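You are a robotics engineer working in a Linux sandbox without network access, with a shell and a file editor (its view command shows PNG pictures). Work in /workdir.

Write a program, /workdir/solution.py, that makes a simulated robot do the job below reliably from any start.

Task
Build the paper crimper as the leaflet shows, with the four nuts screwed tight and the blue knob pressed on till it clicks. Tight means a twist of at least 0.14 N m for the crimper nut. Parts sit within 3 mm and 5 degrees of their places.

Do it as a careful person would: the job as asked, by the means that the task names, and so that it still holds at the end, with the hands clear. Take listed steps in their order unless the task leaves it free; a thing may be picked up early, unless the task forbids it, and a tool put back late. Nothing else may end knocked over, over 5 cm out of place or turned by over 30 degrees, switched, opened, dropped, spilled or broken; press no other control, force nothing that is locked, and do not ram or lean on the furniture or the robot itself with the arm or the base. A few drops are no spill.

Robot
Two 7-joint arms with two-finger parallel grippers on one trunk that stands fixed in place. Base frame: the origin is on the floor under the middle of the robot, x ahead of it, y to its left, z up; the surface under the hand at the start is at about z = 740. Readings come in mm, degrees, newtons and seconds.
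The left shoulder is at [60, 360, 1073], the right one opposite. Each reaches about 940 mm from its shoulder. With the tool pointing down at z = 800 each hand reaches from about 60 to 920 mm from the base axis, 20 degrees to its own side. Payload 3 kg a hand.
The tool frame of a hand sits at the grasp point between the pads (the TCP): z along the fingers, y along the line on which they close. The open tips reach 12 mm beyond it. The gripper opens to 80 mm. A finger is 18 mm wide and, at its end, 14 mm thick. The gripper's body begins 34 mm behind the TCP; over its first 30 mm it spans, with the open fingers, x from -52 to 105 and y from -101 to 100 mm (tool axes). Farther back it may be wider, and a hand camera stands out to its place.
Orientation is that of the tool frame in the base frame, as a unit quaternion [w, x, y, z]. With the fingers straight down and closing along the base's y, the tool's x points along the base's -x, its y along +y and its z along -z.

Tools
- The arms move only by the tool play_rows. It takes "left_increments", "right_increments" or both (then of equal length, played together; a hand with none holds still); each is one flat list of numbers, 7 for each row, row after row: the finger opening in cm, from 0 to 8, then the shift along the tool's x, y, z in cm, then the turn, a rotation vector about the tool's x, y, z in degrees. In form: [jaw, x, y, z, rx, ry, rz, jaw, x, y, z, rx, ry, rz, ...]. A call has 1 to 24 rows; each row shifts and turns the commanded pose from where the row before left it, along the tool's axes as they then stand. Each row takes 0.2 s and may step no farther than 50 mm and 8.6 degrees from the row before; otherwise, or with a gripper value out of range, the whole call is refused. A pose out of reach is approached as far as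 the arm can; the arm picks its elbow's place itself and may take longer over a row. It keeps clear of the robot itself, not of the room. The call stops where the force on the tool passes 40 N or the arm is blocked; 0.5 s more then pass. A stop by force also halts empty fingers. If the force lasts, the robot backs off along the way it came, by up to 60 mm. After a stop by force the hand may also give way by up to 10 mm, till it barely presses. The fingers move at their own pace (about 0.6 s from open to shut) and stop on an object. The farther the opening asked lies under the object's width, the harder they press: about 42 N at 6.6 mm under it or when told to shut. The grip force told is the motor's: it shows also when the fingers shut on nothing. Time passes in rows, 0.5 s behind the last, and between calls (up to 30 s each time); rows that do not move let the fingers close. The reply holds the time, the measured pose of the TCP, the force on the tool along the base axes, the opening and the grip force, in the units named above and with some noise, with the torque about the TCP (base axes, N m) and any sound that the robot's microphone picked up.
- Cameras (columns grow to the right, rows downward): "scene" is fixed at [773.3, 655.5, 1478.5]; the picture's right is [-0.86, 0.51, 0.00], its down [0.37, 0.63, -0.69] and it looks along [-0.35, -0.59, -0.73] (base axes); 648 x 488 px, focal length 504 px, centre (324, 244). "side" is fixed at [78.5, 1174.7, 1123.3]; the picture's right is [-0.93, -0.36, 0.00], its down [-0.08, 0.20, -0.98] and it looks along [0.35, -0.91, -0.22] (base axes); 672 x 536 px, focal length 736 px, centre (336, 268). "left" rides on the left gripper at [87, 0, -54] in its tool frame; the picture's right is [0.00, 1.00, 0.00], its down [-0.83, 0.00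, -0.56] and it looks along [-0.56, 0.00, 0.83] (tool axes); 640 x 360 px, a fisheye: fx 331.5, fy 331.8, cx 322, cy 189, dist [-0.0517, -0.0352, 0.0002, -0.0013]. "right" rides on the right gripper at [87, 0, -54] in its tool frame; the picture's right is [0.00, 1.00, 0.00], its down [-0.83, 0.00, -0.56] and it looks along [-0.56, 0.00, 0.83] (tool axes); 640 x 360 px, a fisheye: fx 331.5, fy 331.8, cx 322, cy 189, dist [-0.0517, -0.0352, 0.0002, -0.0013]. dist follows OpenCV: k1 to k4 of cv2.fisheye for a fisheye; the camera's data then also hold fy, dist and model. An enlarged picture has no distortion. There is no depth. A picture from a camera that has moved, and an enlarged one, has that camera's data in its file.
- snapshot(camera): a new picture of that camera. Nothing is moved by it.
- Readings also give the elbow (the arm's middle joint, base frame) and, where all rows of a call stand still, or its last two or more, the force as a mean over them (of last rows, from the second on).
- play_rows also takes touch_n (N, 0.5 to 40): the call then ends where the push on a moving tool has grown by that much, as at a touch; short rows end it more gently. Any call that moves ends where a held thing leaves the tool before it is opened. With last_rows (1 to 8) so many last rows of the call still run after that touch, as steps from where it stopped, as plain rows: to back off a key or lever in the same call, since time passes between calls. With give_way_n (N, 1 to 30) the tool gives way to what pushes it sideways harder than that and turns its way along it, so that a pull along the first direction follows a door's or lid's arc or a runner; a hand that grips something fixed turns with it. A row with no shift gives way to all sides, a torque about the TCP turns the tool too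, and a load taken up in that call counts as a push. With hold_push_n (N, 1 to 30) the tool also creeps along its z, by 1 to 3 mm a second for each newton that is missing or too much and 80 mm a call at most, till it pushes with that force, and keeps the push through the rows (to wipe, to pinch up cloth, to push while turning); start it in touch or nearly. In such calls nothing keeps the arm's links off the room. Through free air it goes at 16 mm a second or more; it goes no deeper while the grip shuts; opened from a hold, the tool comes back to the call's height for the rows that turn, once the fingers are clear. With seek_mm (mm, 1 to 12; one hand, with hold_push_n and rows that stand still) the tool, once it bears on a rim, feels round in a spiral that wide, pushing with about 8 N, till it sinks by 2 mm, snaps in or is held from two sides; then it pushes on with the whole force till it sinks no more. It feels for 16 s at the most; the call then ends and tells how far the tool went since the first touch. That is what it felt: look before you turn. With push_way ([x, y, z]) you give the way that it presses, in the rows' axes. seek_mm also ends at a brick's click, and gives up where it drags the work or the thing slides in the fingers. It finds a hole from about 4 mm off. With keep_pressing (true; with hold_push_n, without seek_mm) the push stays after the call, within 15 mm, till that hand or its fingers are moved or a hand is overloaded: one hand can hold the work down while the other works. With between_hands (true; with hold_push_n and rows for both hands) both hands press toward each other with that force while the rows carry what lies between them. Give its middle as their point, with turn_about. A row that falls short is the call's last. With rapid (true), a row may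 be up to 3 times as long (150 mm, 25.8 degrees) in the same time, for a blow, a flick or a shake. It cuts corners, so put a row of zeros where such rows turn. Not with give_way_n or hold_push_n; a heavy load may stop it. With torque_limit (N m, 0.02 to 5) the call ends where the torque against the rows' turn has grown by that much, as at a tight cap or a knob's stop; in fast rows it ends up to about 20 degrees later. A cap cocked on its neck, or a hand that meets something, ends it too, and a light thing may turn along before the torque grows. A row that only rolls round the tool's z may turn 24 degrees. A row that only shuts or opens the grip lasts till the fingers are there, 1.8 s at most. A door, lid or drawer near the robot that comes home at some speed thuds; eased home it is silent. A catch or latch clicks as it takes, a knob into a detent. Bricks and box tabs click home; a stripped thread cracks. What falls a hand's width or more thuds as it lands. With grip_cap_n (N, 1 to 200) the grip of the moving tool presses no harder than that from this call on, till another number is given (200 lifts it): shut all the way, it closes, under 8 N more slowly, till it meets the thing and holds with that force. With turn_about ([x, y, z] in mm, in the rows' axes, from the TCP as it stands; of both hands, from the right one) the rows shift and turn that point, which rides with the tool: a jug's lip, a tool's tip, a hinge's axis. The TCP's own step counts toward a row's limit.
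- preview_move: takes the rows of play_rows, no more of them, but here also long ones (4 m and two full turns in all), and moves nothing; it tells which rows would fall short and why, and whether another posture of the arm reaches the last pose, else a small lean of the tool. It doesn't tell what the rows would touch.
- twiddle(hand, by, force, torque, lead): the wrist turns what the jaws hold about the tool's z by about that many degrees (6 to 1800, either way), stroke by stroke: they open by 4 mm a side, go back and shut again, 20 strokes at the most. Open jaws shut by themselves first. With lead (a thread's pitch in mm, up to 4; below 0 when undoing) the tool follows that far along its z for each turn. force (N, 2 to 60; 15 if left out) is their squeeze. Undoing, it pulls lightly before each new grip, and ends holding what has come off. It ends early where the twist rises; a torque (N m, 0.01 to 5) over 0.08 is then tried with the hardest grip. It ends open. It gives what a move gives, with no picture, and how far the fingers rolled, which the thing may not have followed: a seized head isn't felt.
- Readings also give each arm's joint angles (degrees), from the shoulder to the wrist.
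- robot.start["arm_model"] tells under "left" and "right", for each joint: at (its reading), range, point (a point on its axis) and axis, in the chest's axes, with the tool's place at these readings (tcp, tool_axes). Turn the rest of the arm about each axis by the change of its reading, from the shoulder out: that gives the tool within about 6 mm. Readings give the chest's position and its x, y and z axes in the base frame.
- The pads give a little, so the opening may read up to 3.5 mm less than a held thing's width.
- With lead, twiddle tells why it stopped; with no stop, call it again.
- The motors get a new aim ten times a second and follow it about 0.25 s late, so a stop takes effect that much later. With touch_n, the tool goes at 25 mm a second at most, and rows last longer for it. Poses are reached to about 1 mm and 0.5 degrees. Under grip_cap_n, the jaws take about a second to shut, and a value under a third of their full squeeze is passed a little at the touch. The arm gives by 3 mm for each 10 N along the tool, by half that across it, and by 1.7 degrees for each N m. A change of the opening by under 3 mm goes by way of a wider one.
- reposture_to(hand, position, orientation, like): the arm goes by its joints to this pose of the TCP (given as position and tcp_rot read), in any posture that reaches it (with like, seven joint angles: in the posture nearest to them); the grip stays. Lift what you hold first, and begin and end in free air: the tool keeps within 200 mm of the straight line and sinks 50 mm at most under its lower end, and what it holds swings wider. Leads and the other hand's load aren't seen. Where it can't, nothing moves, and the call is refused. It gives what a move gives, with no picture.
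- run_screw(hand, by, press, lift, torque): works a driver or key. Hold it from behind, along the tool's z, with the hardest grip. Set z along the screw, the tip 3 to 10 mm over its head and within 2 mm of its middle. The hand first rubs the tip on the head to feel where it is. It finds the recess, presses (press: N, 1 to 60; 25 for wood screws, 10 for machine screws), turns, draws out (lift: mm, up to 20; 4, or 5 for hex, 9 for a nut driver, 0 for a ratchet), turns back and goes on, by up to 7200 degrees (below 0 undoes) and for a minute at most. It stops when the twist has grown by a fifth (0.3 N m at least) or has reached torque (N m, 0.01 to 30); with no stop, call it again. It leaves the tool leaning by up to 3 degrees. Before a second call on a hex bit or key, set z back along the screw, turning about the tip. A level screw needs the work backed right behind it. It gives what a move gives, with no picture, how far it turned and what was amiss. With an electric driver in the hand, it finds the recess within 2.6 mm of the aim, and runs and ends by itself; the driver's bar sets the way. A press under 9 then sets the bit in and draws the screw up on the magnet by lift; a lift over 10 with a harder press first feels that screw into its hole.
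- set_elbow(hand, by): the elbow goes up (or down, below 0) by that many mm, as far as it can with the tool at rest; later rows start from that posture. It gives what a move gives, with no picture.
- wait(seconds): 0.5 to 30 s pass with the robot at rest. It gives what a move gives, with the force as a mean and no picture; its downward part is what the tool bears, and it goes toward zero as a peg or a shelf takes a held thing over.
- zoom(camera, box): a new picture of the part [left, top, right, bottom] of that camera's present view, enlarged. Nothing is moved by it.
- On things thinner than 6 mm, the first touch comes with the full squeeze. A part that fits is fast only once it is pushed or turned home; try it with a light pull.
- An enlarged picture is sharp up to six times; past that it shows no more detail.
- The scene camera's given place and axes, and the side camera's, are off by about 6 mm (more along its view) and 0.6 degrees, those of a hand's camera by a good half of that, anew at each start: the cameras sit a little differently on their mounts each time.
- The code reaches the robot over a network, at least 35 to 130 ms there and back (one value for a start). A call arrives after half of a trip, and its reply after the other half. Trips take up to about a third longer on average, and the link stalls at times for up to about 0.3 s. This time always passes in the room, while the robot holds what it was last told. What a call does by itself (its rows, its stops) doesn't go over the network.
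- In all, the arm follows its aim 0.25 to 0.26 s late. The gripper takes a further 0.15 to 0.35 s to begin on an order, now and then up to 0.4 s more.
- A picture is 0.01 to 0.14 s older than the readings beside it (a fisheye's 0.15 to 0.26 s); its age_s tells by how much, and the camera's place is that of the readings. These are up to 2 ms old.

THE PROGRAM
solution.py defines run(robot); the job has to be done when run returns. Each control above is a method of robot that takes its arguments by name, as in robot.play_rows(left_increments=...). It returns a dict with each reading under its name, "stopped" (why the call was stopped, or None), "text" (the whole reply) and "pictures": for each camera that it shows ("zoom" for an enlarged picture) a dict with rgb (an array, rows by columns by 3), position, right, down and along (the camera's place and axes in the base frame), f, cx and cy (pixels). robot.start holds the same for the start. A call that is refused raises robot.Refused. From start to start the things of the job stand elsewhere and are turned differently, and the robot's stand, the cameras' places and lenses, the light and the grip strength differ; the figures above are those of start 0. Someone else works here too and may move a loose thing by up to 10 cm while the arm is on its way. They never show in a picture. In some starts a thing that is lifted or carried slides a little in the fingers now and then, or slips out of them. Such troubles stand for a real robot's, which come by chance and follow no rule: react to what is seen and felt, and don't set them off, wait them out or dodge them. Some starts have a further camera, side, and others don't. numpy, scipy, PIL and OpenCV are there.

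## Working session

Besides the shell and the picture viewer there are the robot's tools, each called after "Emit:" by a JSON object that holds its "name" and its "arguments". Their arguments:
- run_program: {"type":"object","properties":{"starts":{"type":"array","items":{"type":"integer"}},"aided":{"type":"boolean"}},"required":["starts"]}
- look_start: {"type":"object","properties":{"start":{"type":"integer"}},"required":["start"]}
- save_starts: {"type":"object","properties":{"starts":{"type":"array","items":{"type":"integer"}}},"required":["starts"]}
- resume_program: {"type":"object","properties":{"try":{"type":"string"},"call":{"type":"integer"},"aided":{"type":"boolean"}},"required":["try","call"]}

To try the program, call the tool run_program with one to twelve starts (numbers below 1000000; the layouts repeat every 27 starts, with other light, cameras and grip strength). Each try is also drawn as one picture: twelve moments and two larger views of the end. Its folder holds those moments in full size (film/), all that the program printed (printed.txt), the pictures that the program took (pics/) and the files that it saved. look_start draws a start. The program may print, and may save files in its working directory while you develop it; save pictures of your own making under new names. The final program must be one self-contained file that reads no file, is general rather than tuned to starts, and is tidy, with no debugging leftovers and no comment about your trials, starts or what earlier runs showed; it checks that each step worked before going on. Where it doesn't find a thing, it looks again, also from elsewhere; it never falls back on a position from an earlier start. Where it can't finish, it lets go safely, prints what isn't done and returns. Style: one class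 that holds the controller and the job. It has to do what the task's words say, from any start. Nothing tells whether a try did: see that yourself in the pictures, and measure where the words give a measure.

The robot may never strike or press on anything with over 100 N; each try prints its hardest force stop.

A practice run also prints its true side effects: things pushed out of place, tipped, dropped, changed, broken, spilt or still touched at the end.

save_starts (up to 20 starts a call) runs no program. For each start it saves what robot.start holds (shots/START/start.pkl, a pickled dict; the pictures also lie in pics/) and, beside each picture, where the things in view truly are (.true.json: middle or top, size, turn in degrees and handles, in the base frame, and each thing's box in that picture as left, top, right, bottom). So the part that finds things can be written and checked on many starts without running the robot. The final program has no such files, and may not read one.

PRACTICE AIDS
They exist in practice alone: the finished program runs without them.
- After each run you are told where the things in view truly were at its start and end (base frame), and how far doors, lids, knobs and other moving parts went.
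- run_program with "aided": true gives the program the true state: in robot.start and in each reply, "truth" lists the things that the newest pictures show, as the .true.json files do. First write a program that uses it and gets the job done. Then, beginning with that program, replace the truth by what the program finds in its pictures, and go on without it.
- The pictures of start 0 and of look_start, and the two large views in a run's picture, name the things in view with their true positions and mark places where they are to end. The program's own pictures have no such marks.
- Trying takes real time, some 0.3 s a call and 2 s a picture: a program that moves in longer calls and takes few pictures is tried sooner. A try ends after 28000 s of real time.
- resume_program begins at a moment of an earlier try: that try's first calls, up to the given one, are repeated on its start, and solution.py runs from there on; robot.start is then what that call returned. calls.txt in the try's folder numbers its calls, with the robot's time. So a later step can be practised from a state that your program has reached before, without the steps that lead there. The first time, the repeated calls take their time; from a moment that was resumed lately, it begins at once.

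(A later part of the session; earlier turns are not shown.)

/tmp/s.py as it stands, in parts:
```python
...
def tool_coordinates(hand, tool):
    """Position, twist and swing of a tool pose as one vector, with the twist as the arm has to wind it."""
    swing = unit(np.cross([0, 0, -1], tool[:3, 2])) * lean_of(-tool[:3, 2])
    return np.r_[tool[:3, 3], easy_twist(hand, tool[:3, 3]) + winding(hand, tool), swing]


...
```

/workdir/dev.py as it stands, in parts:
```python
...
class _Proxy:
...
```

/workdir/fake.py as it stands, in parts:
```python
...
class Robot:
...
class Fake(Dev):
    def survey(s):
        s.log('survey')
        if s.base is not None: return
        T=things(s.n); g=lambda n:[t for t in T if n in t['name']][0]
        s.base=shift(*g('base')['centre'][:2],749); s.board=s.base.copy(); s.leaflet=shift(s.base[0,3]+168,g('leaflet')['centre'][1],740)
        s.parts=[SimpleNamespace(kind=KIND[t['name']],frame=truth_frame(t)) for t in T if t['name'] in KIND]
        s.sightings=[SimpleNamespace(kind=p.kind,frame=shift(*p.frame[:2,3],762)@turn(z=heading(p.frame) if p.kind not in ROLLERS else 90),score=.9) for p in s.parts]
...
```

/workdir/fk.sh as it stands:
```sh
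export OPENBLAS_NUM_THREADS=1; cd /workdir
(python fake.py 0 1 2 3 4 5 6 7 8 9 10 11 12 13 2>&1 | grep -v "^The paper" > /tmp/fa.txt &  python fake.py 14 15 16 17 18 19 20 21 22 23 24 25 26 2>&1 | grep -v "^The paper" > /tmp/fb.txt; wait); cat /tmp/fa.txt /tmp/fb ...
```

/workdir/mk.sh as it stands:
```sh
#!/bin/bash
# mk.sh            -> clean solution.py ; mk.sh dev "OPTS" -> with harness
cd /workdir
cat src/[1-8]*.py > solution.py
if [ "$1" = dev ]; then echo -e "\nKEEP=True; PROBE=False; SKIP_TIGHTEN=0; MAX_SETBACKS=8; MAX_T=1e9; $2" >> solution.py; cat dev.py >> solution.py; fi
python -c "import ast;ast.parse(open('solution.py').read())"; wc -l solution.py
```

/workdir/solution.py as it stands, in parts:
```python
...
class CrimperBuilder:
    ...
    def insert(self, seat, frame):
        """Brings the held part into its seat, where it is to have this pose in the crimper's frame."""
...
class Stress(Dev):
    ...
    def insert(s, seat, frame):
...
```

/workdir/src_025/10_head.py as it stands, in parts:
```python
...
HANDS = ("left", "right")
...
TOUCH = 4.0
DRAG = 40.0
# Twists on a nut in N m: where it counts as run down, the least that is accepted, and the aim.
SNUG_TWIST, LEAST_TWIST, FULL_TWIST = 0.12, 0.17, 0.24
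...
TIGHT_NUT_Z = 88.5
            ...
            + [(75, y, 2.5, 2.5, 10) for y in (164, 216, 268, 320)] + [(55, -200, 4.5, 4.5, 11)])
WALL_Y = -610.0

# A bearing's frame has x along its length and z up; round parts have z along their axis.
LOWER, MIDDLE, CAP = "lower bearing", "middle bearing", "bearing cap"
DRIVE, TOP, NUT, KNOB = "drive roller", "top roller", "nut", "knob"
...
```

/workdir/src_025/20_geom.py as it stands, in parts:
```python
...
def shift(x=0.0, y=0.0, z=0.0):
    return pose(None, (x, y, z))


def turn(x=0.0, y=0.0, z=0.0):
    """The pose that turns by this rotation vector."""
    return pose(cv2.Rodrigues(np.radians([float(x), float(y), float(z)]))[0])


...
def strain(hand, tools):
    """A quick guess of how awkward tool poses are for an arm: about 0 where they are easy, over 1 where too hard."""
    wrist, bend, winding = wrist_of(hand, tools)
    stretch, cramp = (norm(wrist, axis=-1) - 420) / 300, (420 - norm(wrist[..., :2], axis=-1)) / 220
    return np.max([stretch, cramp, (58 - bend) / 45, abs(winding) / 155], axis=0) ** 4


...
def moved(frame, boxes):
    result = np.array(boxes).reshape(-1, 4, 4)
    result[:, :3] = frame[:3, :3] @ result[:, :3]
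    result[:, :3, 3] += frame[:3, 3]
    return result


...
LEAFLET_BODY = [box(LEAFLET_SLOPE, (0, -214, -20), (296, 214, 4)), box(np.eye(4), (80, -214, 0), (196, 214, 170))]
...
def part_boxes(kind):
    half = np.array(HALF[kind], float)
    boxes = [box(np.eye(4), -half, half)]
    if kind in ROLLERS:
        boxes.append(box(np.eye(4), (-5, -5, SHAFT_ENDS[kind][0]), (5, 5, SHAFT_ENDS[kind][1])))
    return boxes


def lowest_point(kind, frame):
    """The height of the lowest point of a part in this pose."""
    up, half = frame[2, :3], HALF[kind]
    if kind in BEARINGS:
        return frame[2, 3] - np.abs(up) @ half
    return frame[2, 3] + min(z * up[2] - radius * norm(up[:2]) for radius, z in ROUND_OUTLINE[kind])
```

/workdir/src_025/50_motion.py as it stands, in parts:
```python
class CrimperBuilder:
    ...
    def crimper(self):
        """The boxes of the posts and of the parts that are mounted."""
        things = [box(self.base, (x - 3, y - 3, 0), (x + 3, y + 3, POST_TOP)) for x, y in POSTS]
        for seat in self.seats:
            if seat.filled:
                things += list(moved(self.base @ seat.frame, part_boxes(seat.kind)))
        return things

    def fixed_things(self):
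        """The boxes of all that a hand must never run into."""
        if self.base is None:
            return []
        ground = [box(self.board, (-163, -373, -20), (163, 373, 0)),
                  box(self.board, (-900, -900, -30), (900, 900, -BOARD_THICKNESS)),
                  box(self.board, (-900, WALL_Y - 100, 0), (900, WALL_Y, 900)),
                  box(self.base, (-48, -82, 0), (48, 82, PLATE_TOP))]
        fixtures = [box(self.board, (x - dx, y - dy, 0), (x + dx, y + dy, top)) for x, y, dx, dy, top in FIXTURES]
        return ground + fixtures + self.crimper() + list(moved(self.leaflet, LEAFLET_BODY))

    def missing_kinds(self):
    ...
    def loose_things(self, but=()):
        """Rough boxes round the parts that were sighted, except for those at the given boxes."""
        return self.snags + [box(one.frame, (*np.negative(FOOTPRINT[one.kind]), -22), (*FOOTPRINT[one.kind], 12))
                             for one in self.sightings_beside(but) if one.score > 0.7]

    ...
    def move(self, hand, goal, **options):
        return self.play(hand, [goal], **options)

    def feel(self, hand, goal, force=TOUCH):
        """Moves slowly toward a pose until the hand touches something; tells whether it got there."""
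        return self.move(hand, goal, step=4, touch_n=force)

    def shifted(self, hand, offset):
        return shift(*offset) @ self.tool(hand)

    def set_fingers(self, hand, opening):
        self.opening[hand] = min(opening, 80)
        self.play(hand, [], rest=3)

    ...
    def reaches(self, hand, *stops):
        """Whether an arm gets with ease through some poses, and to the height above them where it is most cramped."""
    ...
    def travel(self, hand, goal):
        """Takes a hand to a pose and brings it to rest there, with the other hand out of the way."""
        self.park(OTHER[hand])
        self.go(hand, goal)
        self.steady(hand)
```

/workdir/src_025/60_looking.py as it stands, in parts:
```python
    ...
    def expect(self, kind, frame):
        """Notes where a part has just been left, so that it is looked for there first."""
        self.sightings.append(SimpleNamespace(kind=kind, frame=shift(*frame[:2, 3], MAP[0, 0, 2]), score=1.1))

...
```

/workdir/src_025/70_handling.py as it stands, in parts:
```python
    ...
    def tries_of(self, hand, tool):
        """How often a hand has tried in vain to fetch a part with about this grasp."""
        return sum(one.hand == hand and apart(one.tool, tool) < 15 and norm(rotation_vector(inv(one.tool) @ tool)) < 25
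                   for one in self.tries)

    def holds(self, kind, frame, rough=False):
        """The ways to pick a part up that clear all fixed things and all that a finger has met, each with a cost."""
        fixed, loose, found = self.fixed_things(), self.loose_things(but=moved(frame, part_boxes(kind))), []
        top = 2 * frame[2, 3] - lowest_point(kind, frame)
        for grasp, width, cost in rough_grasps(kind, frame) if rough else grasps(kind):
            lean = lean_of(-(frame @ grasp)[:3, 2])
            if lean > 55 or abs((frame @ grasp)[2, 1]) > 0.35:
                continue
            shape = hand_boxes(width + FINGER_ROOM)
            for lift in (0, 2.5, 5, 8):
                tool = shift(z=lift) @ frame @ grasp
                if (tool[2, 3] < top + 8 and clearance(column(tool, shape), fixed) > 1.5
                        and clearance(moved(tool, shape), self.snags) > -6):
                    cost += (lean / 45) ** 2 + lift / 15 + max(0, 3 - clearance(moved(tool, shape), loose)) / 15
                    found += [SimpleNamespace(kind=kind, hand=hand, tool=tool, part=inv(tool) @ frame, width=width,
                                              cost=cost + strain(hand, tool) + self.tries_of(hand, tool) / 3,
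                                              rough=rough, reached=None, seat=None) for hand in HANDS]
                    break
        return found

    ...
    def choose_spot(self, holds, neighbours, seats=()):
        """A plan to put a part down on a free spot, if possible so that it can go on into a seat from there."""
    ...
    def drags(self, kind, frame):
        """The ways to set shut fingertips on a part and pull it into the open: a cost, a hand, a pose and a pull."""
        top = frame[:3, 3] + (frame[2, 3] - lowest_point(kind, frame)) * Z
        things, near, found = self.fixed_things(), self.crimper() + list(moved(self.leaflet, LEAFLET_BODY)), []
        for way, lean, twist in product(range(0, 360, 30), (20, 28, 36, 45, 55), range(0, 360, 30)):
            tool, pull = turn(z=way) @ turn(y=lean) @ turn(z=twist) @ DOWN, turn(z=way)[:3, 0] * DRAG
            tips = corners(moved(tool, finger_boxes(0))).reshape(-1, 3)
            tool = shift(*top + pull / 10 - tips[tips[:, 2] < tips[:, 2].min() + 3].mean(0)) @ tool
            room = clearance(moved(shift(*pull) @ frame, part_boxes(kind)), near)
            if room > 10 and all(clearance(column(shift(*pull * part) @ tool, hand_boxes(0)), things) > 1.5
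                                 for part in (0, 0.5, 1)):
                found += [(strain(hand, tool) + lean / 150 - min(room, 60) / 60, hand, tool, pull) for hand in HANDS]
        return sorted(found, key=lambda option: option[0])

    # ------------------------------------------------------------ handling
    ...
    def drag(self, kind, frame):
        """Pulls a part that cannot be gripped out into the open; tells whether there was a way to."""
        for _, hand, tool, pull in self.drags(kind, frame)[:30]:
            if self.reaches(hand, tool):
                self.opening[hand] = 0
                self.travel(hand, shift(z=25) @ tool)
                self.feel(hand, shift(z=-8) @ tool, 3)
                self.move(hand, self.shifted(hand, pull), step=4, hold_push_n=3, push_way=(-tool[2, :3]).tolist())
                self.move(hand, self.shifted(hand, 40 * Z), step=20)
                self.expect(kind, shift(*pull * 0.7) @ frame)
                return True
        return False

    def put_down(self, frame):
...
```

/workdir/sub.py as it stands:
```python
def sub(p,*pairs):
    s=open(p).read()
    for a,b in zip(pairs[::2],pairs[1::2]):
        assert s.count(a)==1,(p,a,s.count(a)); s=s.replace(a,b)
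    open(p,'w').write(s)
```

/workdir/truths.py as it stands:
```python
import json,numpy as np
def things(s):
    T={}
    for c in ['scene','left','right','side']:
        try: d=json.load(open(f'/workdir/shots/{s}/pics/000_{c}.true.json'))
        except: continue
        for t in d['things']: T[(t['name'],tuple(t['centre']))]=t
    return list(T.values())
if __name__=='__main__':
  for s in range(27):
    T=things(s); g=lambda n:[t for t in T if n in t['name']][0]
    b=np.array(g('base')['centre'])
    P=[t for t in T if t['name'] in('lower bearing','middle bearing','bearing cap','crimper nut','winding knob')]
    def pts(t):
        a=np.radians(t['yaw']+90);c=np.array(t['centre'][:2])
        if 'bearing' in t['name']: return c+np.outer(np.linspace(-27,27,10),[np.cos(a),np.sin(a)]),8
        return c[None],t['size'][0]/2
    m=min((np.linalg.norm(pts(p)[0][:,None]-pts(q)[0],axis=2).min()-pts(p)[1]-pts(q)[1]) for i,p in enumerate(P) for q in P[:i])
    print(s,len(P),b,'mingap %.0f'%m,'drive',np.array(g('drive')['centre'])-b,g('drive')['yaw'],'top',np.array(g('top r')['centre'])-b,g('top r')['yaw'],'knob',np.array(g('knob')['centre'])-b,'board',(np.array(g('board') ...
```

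```bash
cd /workdir; python - <<'E'
from sub import sub
sub('src/50_motion.py',
'''    def fixed_things(self):
        """The boxes of all that a hand must never run into."""
''','''    def fixed_things(self, leeway=0):
        """The boxes of all that a hand must never run into; the leaflet may be taken to stand a little farther back."""
''',
'''        return ground + fixtures + self.crimper() + list(moved(self.leaflet, LEAFLET_BODY))
''','''        return ground + fixtures + self.crimper() + list(moved(self.leaflet @ shift(leeway), LEAFLET_BODY))
''')
sub('src/70_handling.py',
'''        fixed, loose, found = self.fixed_things(), self.loose_things(but=moved(frame, part_boxes(kind))), []
''','''        fixed, loose = self.fixed_things(LEAFLET_DOUBT * rough), self.loose_things(but=moved(frame, part_boxes(kind)))
        top, found = 2 * frame[2, 3] - lowest_point(kind, frame), []
''',
'''        top = 2 * frame[2, 3] - lowest_point(kind, frame)
''','',
'''                found += [(strain(hand, tool) + lean / 150 - min(room, 60) / 60, hand, tool, pull) for hand in HANDS]
        return sorted(found, key=lambda option: option[0])
''','''                cost = lean / 150 - min(room, 60) / 60
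                found += [SimpleNamespace(cost=cost + strain(hand, tool) + self.tries_of(hand, tool) / 3, hand=hand,
                                          tool=tool, pull=pull) for hand in HANDS]
        return sorted(found, key=lambda drag: drag.cost)
''',
'''        """The ways to set shut fingertips on a part and pull it into the open: a cost, a hand, a pose and a pull."""
''','''        """The ways to set shut fingertips on a part and pull it into the open, the easiest first."""
''',
'''        for _, hand, tool, pull in self.drags(kind, frame)[:30]:
            if self.reaches(hand, tool):
                self.opening[hand] = 0
                self.travel(hand, shift(z=25) @ tool)
                self.feel(hand, shift(z=-8) @ tool, 3)
                self.move(hand, self.shifted(hand, pull), step=4, hold_push_n=3, push_way=(-tool[2, :3]).tolist())
                self.move(hand, self.shifted(hand, 40 * Z), step=20)
                self.expect(kind, shift(*pull * 0.7) @ frame)
                return True
        return False
''','''        drag = next((one for one in self.drags(kind, frame)[:30] if self.reaches(one.hand, one.tool)), None)
        if drag is None or len(self.tries) >= MOST_TRIES:
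            return False
        hand, tool = drag.hand, drag.tool
        self.tries.append(drag)
        self.set_fingers(hand, 0)
        self.travel(hand, shift(z=25) @ tool)
        self.feel(hand, shift(z=-8) @ tool, 3)
        self.move(hand, self.shifted(hand, drag.pull), step=4, hold_push_n=3, push_way=(-tool[2, :3]).tolist())
        self.move(hand, self.shifted(hand, 40 * Z), step=20)
        self.expect(kind, shift(*drag.pull * 0.4) @ frame)
        return True
''',
'lift / 15 +','lift / 10 +')
sub('src/10_head.py','''DRAG = 40.0
''','''# How far a part that cannot be gripped is pulled, and after how many tries at it that is given up.
DRAG, MOST_TRIES = 40.0, 10
''','''WALL_Y = -610.0
''','''WALL_Y = -610.0
LEAFLET_DOUBT = 8.0
''')
E
cat > t_wedge.py <<'E'
from fake import *
import fake
fake._LOG=open('/dev/null','w')
for n,dy in ((3,0),(3,150),(10,-170),(6,-200),(6,50),(2,0),(14,100),(25,-100),(13,0),(20,150)):
    d=Fake(fake._Proxy(Robot(n))); d.n=n; d.spots=0; d.survey(); d.level={h:749 for h in HANDS}
    d.leaflet[0,3]=d.base[0,3]+165; d.sightings=[]
    for s in d.seats[:-1]:
        s.filled=s.done=True
        if s.kind==NUT: s.frame[2,3]=TIGHT_NUT_Z
    l=[t for t in things(n) if 'leaflet' in t['name']][0]; foot=l['centre'][0]-96.5
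    f=shift(foot-4,d.base[1,3]+dy,767.5)@turn(y=120.5)@turn(z=7)
    t0=time.time(); H=d.holds(KNOB,f); R=d.holds(KNOB,f,True); plan=d.choose_spot(H,[]) or d.choose_spot(R,[])
    print(n,dy,foot-d.base[0,3],len(H),len(R),plan and (plan[0].hand,plan[0].rough,round(plan[0].width),tool_coordinates(plan[0].hand,plan[0].tool)),round(time.time()-t0,1))
E
python t_wedge.py; awk 'length>120' src/*.py
```

```text
3 0 171.5 0 0 None 0.5
3 150 171.5 0 0 None 0.5
10 -170 168.5 0 6 ('right', True, 40, array([ 612., -200.,  770.,    0.,   -0.,  -15.,    0.])) 0.6
6 -200 171.5 0 2 ('right', True, 40, array([ 765., -380.,  776.,  180.,   -0.,  -45.,    0.])) 0.6
6 50 171.5 0 0 None 0.5
2 0 163.5 0 6 ('right', True, 40, array([657., -30., 768.,   0.,  -0., -15.,   0.])) 0.7
14 100 171.5 0 0 None 0.5
25 -100 171.5 0 0 None 0.5
13 0 163.5 0 6 ('right', True, 40, array([608., -30., 768.,   0.,  -0., -15.,   0.])) 0.7
20 150 163.5 0 6 ('left', True, 40, array([657.,  70., 768.,   0.,  -0., -15.,   0.])) 0.6
```

```bash
cd /workdir; sed -i 's/^LEAFLET_DOUBT = 8.0/LEAFLET_DOUBT = 10.0/' src/10_head.py; python t_wedge.py; mkdir -p /tmp/fake_old; cp /tmp/fake/log*.txt /tmp/fake_old/; time bash fk.sh
```

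```text
3 0 171.5 0 4 ('right', True, 40, array([615., -30., 772.,   0.,  -0., -15.,   0.])) 0.7
3 150 171.5 0 4 ('left', True, 40, array([615., 120., 772.,   0.,  -0., -15.,   0.])) 0.6
10 -170 168.5 0 8 ('right', True, 40, array([ 612., -200.,  768.,    0.,   -0.,  -15.,    0.])) 0.6
6 -200 171.5 0 6 ('right', True, 40, array([ 765., -380.,  773.,    0.,   -0.,  -15.,    0.])) 0.6
6 50 171.5 0 2 ('right', True, 40, array([ 765., -130.,  773.,    0.,   -0.,  -15.,    0.])) 0.6
2 0 163.5 0 6 ('right', True, 40, array([657., -30., 768.,   0.,  -0., -15.,   0.])) 0.6
14 100 171.5 0 4 ('left', True, 40, array([615.,  70., 772.,   0.,  -0., -15.,   0.])) 0.6
25 -100 171.5 0 4 ('right', True, 40, array([ 765., -230.,  773.,    0.,   -0.,  -15.,    0.])) 0.6
13 0 163.5 0 6 ('right', True, 40, array([608., -30., 768.,   0.,  -0., -15.,   0.])) 0.6
20 150 163.5 0 6 ('left', True, 40, array([657.,  70., 768.,   0.,  -0., -15.,   0.])) 0.6
0 setbacks 0 done 13 spots 0 t 712 calls 616 cpu 6 wall (167, 213) left 395 short 0 rep 41 dev 10
1 setbacks 0 done 13 spots 0 t 625 calls 572 cpu 6 wall (88, 61) left 413 short 0 rep 20 dev 8
2 setbacks 0 done 13 spots 1 t 732 calls 641 cpu 8 wall (110, 336) left 423 short 0 rep 39 dev 7
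3 setbacks 0 done 13 spots 1 t 766 calls 653 cpu 7 wall (104, 294) left 432 short 0 rep 50 dev 35
4 setbacks 0 done 13 spots 0 t 701 calls 609 cpu 6 wall (161, 645) left 407 short 0 rep 39 dev 9
5 setbacks 0 done 13 spots 0 t 704 calls 609 cpu 6 wall (168, 239) left 406 short 0 rep 41 dev 14
6 setbacks 0 done 13 spots 0 t 669 calls 594 cpu 6 wall (262, 643) left 414 short 0 rep 33 dev 9
7 setbacks 0 done 13 spots 1 t 766 calls 661 cpu 8 wall (104, 110) left 436 short 0 rep 42 dev 7
8 setbacks 0 done 13 spots 0 t 619 calls 566 cpu 6 wall (92, 567) left 420 short 0 rep 21 dev 13
9 setbacks 0 done 13 spots 0 t 678 calls 600 cpu 6 wall (242, 631) left 409 short 0 rep 38 dev 6
10 setbacks 0 done 13 spots 0 t 675 calls 599 cpu 7 wall (102, 105) left 450 short 0 rep 29 dev 13
11 setbacks 0 done 13 spots 0 t 725 calls 620 cpu 6 wall (167, 282) left 413 short 0 rep 47 dev 6
12 setbacks 0 done 13 spots 1 t 772 calls 654 cpu 7 wall (108, 58) left 432 short 0 rep 44 dev 11
13 setbacks 0 done 13 spots 0 t 687 calls 605 cpu 6 wall (119, 456) left 437 short 0 rep 38 dev 7
14 setbacks 0 done 13 spots 0 t 717 calls 619 cpu 6 wall (108, 61) left 435 short 0 rep 42 dev 10
15 setbacks 0 done 13 spots 2 t 780 calls 670 cpu 6 wall (86, 280) left 421 short 0 rep 43 dev 7
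16 setbacks 0 done 13 spots 0 t 690 calls 600 cpu 6 wall (119, 269) left 434 short 0 rep 37 dev 8
17 setbacks 0 done 13 spots 1 t 735 calls 639 cpu 8 wall (126, 0) left 408 short 0 rep 39 dev 7
18 setbacks 0 done 13 spots 2 t 786 calls 674 cpu 7 wall (123, 159) left 397 short 0 rep 34 dev 6
19 setbacks 0 done 13 spots 0 t 642 calls 580 cpu 6 wall (177, 587) left 418 short 0 rep 31 dev 13
20 setbacks 0 done 13 spots 0 t 717 calls 616 cpu 6 wall (171, 86) left 412 short 0 rep 42 dev 7
21 setbacks 0 done 13 spots 0 t 693 calls 608 cpu 6 wall (160, 365) left 419 short 0 rep 43 dev 9
22 setbacks 0 done 13 spots 0 t 670 calls 594 cpu 6 wall (201, 57) left 415 short 0 rep 38 dev 6
23 setbacks 0 done 13 spots 0 t 631 calls 575 cpu 6 wall (204, 580) left 422 short 0 rep 25 dev 13
24 setbacks 0 done 13 spots 1 t 789 calls 665 cpu 8 wall (201, 57) left 411 short 0 rep 55 dev 11
25 setbacks 0 done 13 spots 0 t 684 calls 605 cpu 6 wall (145, 633) left 405 short 0 rep 36 dev 23
26 setbacks 0 done 13 spots 0 t 685 calls 599 cpu 6 wall (211, 57) left 434 short 0 rep 37 dev 15
real	1m28.239s
user	2m49.263s
sys	0m0.461s
```

```bash
cd /workdir; for n in $(seq 0 26); do diff <(grep " choose" /tmp/fake_old/log$n.txt | sed 's/^.*choose//; s/cost [0-9.]*//; s/ [0-9.]*s$//') <(grep " choose" /tmp/fake/log$n.txt | sed 's/^.*choose//; s/cost [0-9.]*//; s/ [0-9.]*s$//') | grep '^[<>]' | sed "s/^/$n /"; done | cut -c1-150 | head -30
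cat > /tmp/t_d.py <<'E'
import sys; sys.path.insert(0,'/workdir')
from fake import *
import fake
fake._LOG=open('/dev/null','w')
n=22
d=Fake(fake._Proxy(Robot(n))); d.n=n; d.spots=0; d.survey(); d.level={h:749 for h in HANDS}
for s in d.seats[:-2]:
    s.filled=s.done=True
f=d.board@shift(37,29,0)@turn(x=180); f=shift(z=763-lowest_point(NUT,f))@f
for k in range(12):
    try: print(d.drag(NUT,f), d.tries[-1].hand, d.tries[-1].pull.round(), round(d.tries[-1].cost,2))
    except RuntimeError as e: print('E',e)
E
cd /workdir; python /tmp/t_d.py; ./mk.sh; awk 'length>120' solution.py; python -m pyflakes solution.py; rm -rf src_026; cp -r src src_026
```

```text
0 <  left w 22  pick [658. 211. 764. -62.   0.  -0.   0.] place [523. -18. 852. -60.   0.  -0.   0.] seat
0 >  left w 22  pick [658. 211. 764.  -2.   0.  -0.   0.] place [ 523.  -18.  852. -120.    0.   -0.    0.] seat
0 <  right w 22  pick [410. -94. 764.  59.   0.  -0.   0.] place [ 523. -142.  852.   90.    0.   -0.    0.] seat
0 >  right w 22  pick [410. -94. 764. 119.   0.  -0.   0.] place [ 523. -142.  852.   60.    0.   -0.    0.] seat
1 <  left w 22  pick [532. 419. 754. -56.   0.  -0.   0.] place [523. -42. 852. -45.   0.  -0.   0.] seat
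1 <  left w 22  pick [417. 440. 754. -66.   0.  -0.   0.] place [573. -42. 852. -75.   0.  -0.   0.] seat
1 >  left w 22  pick [532. 419. 754. -86.   0.  -0.   0.] place [ 523.  -42.  852. -105.    0.   -0.    0.] seat
1 >  left w 22  pick [417. 440. 754.   9.   0.  -0.   0.] place [573. -42. 852. -90.   0.  -0.   0.] seat
3 <  left w 22  pick [602. 336. 764. -61.   0.  -0.   0.] place [473.  32. 852. -75.   0.  -0.   0.] seat
3 >  left w 22  pick [602. 336. 764. -76.   0.  -0.   0.] place [473.  32. 852. -90.   0.  -0.   0.] seat
3 <  left w 22  pick [569. 210. 764. -30.   0.  -0.   0.] place [ 423.  -92.  852. -105.    0.   -0.    0.] seat
3 <  right w 22  pick [341. 113. 764.  96.   0.  -0.   0.] place [473. -92. 852.  90.   0.  -0.   0.] seat
3 >  left w 22  pick [569. 210. 764. -45.   0.  -0.   0.] place [423. -92. 852. -60.   0.  -0.   0.] seat
3 >  right w 22  pick [341. 113. 764. 111.   0.  -0.   0.] place [473. -92. 852.  75.   0.  -0.   0.] seat
4 <  right w 22  pick [363. 125. 754. 158.   0.  -0.   0.] place [ 573. -142.  852.   45.    0.   -0.    0.] seat
4 <  left w 22  pick [504.  64. 764. -92.   0.  -0.   0.] place [523. -18. 852. -90.   0.  -0.   0.] seat
4 >  right w 22  pick [363. 125. 754. 158.   0.  -0.   0.] place [ 573. -142.  852.   75.    0.   -0.    0.] seat
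4 >  left w 22  pick [504.  64. 764. -47.   0.  -0.   0.] place [523. -18. 852. -45.   0.  -0.   0.] seat
4 <  left w 22  pick [526. 281. 764. -23.   0.  -0.   0.] place [573. -18. 852. -45.   0.  -0.   0.] seat
4 >  left w 22  pick [526. 281. 764. -23.   0.  -0.   0.] place [ 573.  -18.  852. -135.    0.   -0.    0.] seat
6 <  right w 22  pick [507. 170. 764.  29.   0.  -0.   0.] place [ 573. -242.  852.   45.    0.   -0.    0.] seat
6 >  right w 22  pick [507. 170. 764.  29.   0.  -0.   0.] place [ 573. -242.  852.   75.    0.   -0.    0.] seat
7 <  left w 22  pick [514. 412. 754.  -7.   0.  -0.   0.] place [423. -92. 852. -60.   0.  -0.   0.] seat
7 >  left w 22  pick [514. 412. 754.  -7.   0.  -0.   0.] place [423. -92. 852. -90.   0.  -0.   0.] seat
8 <  left w 22  pick [ 654.  127.  764. -120.    0.   -0.    0.] place [673.  32. 852.  -0.   0.  -0.   0.] seat
8 <  left w 22  pick [800. 255. 766.  -6.  -2. -15.   0.] place [622. -91. 854. -45. -11. -11.   0.] seat
8 >  left w 22  pick [654. 127. 764. -60.   0.  -0.   0.] place [673.  32. 852. -30.   0.  -0.   0.] seat
8 >  left w 22  pick [801. 255. 764. -51.   0.  -0.   0.] place [623. -92. 852. -90.   0.  -0.   0.] seat
9 <  right w 26  pick [ 389. -415.  772.   90.    0.   15.   -0.] place [ 499. -180.  791.   90.    0.   15.   -0.] seat
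9 >  right w 26  pick [ 388. -416.  770.   90.   15.   -0.    0.] place [ 498. -181.  789.   90.   15.   -0.    0.] seat
1561 solution.py
Traceback (most recent call last):
  File "/tmp/t_d.py", line 11, in <module>
    try: print(d.drag(NUT,f), d.tries[-1].hand, d.tries[-1].pull.round(), round(d.tries[-1].cost,2))
                              ~~~~~~~^^^^
IndexError: list index out of range
python3.13: No module named pyflakes
```

```bash
cd /workdir; sed -i 's/^n=22/n=12/; s/shift(37,29,0)/shift(-37,-15,0)/' /tmp/t_d.py; python /tmp/t_d.py
```

```text
True right [-35.  20.   0.] -0.39
True right [-35.  20.   0.] -0.36
True right [-35.  20.   0.] -0.31
True left [-40.   0.   0.] -0.28
True right [-35.  20.   0.] -0.26
True right [-35.  20.   0.] -0.24
True left [-40.   0.   0.] -0.24
True left [-40.   0.   0.] -0.2
True left [-40.   0.   0.] -0.2
True right [-40.   0.   0.] -0.19
False right [-40.   0.   0.] -0.19
False right [-40.   0.   0.] -0.19
```

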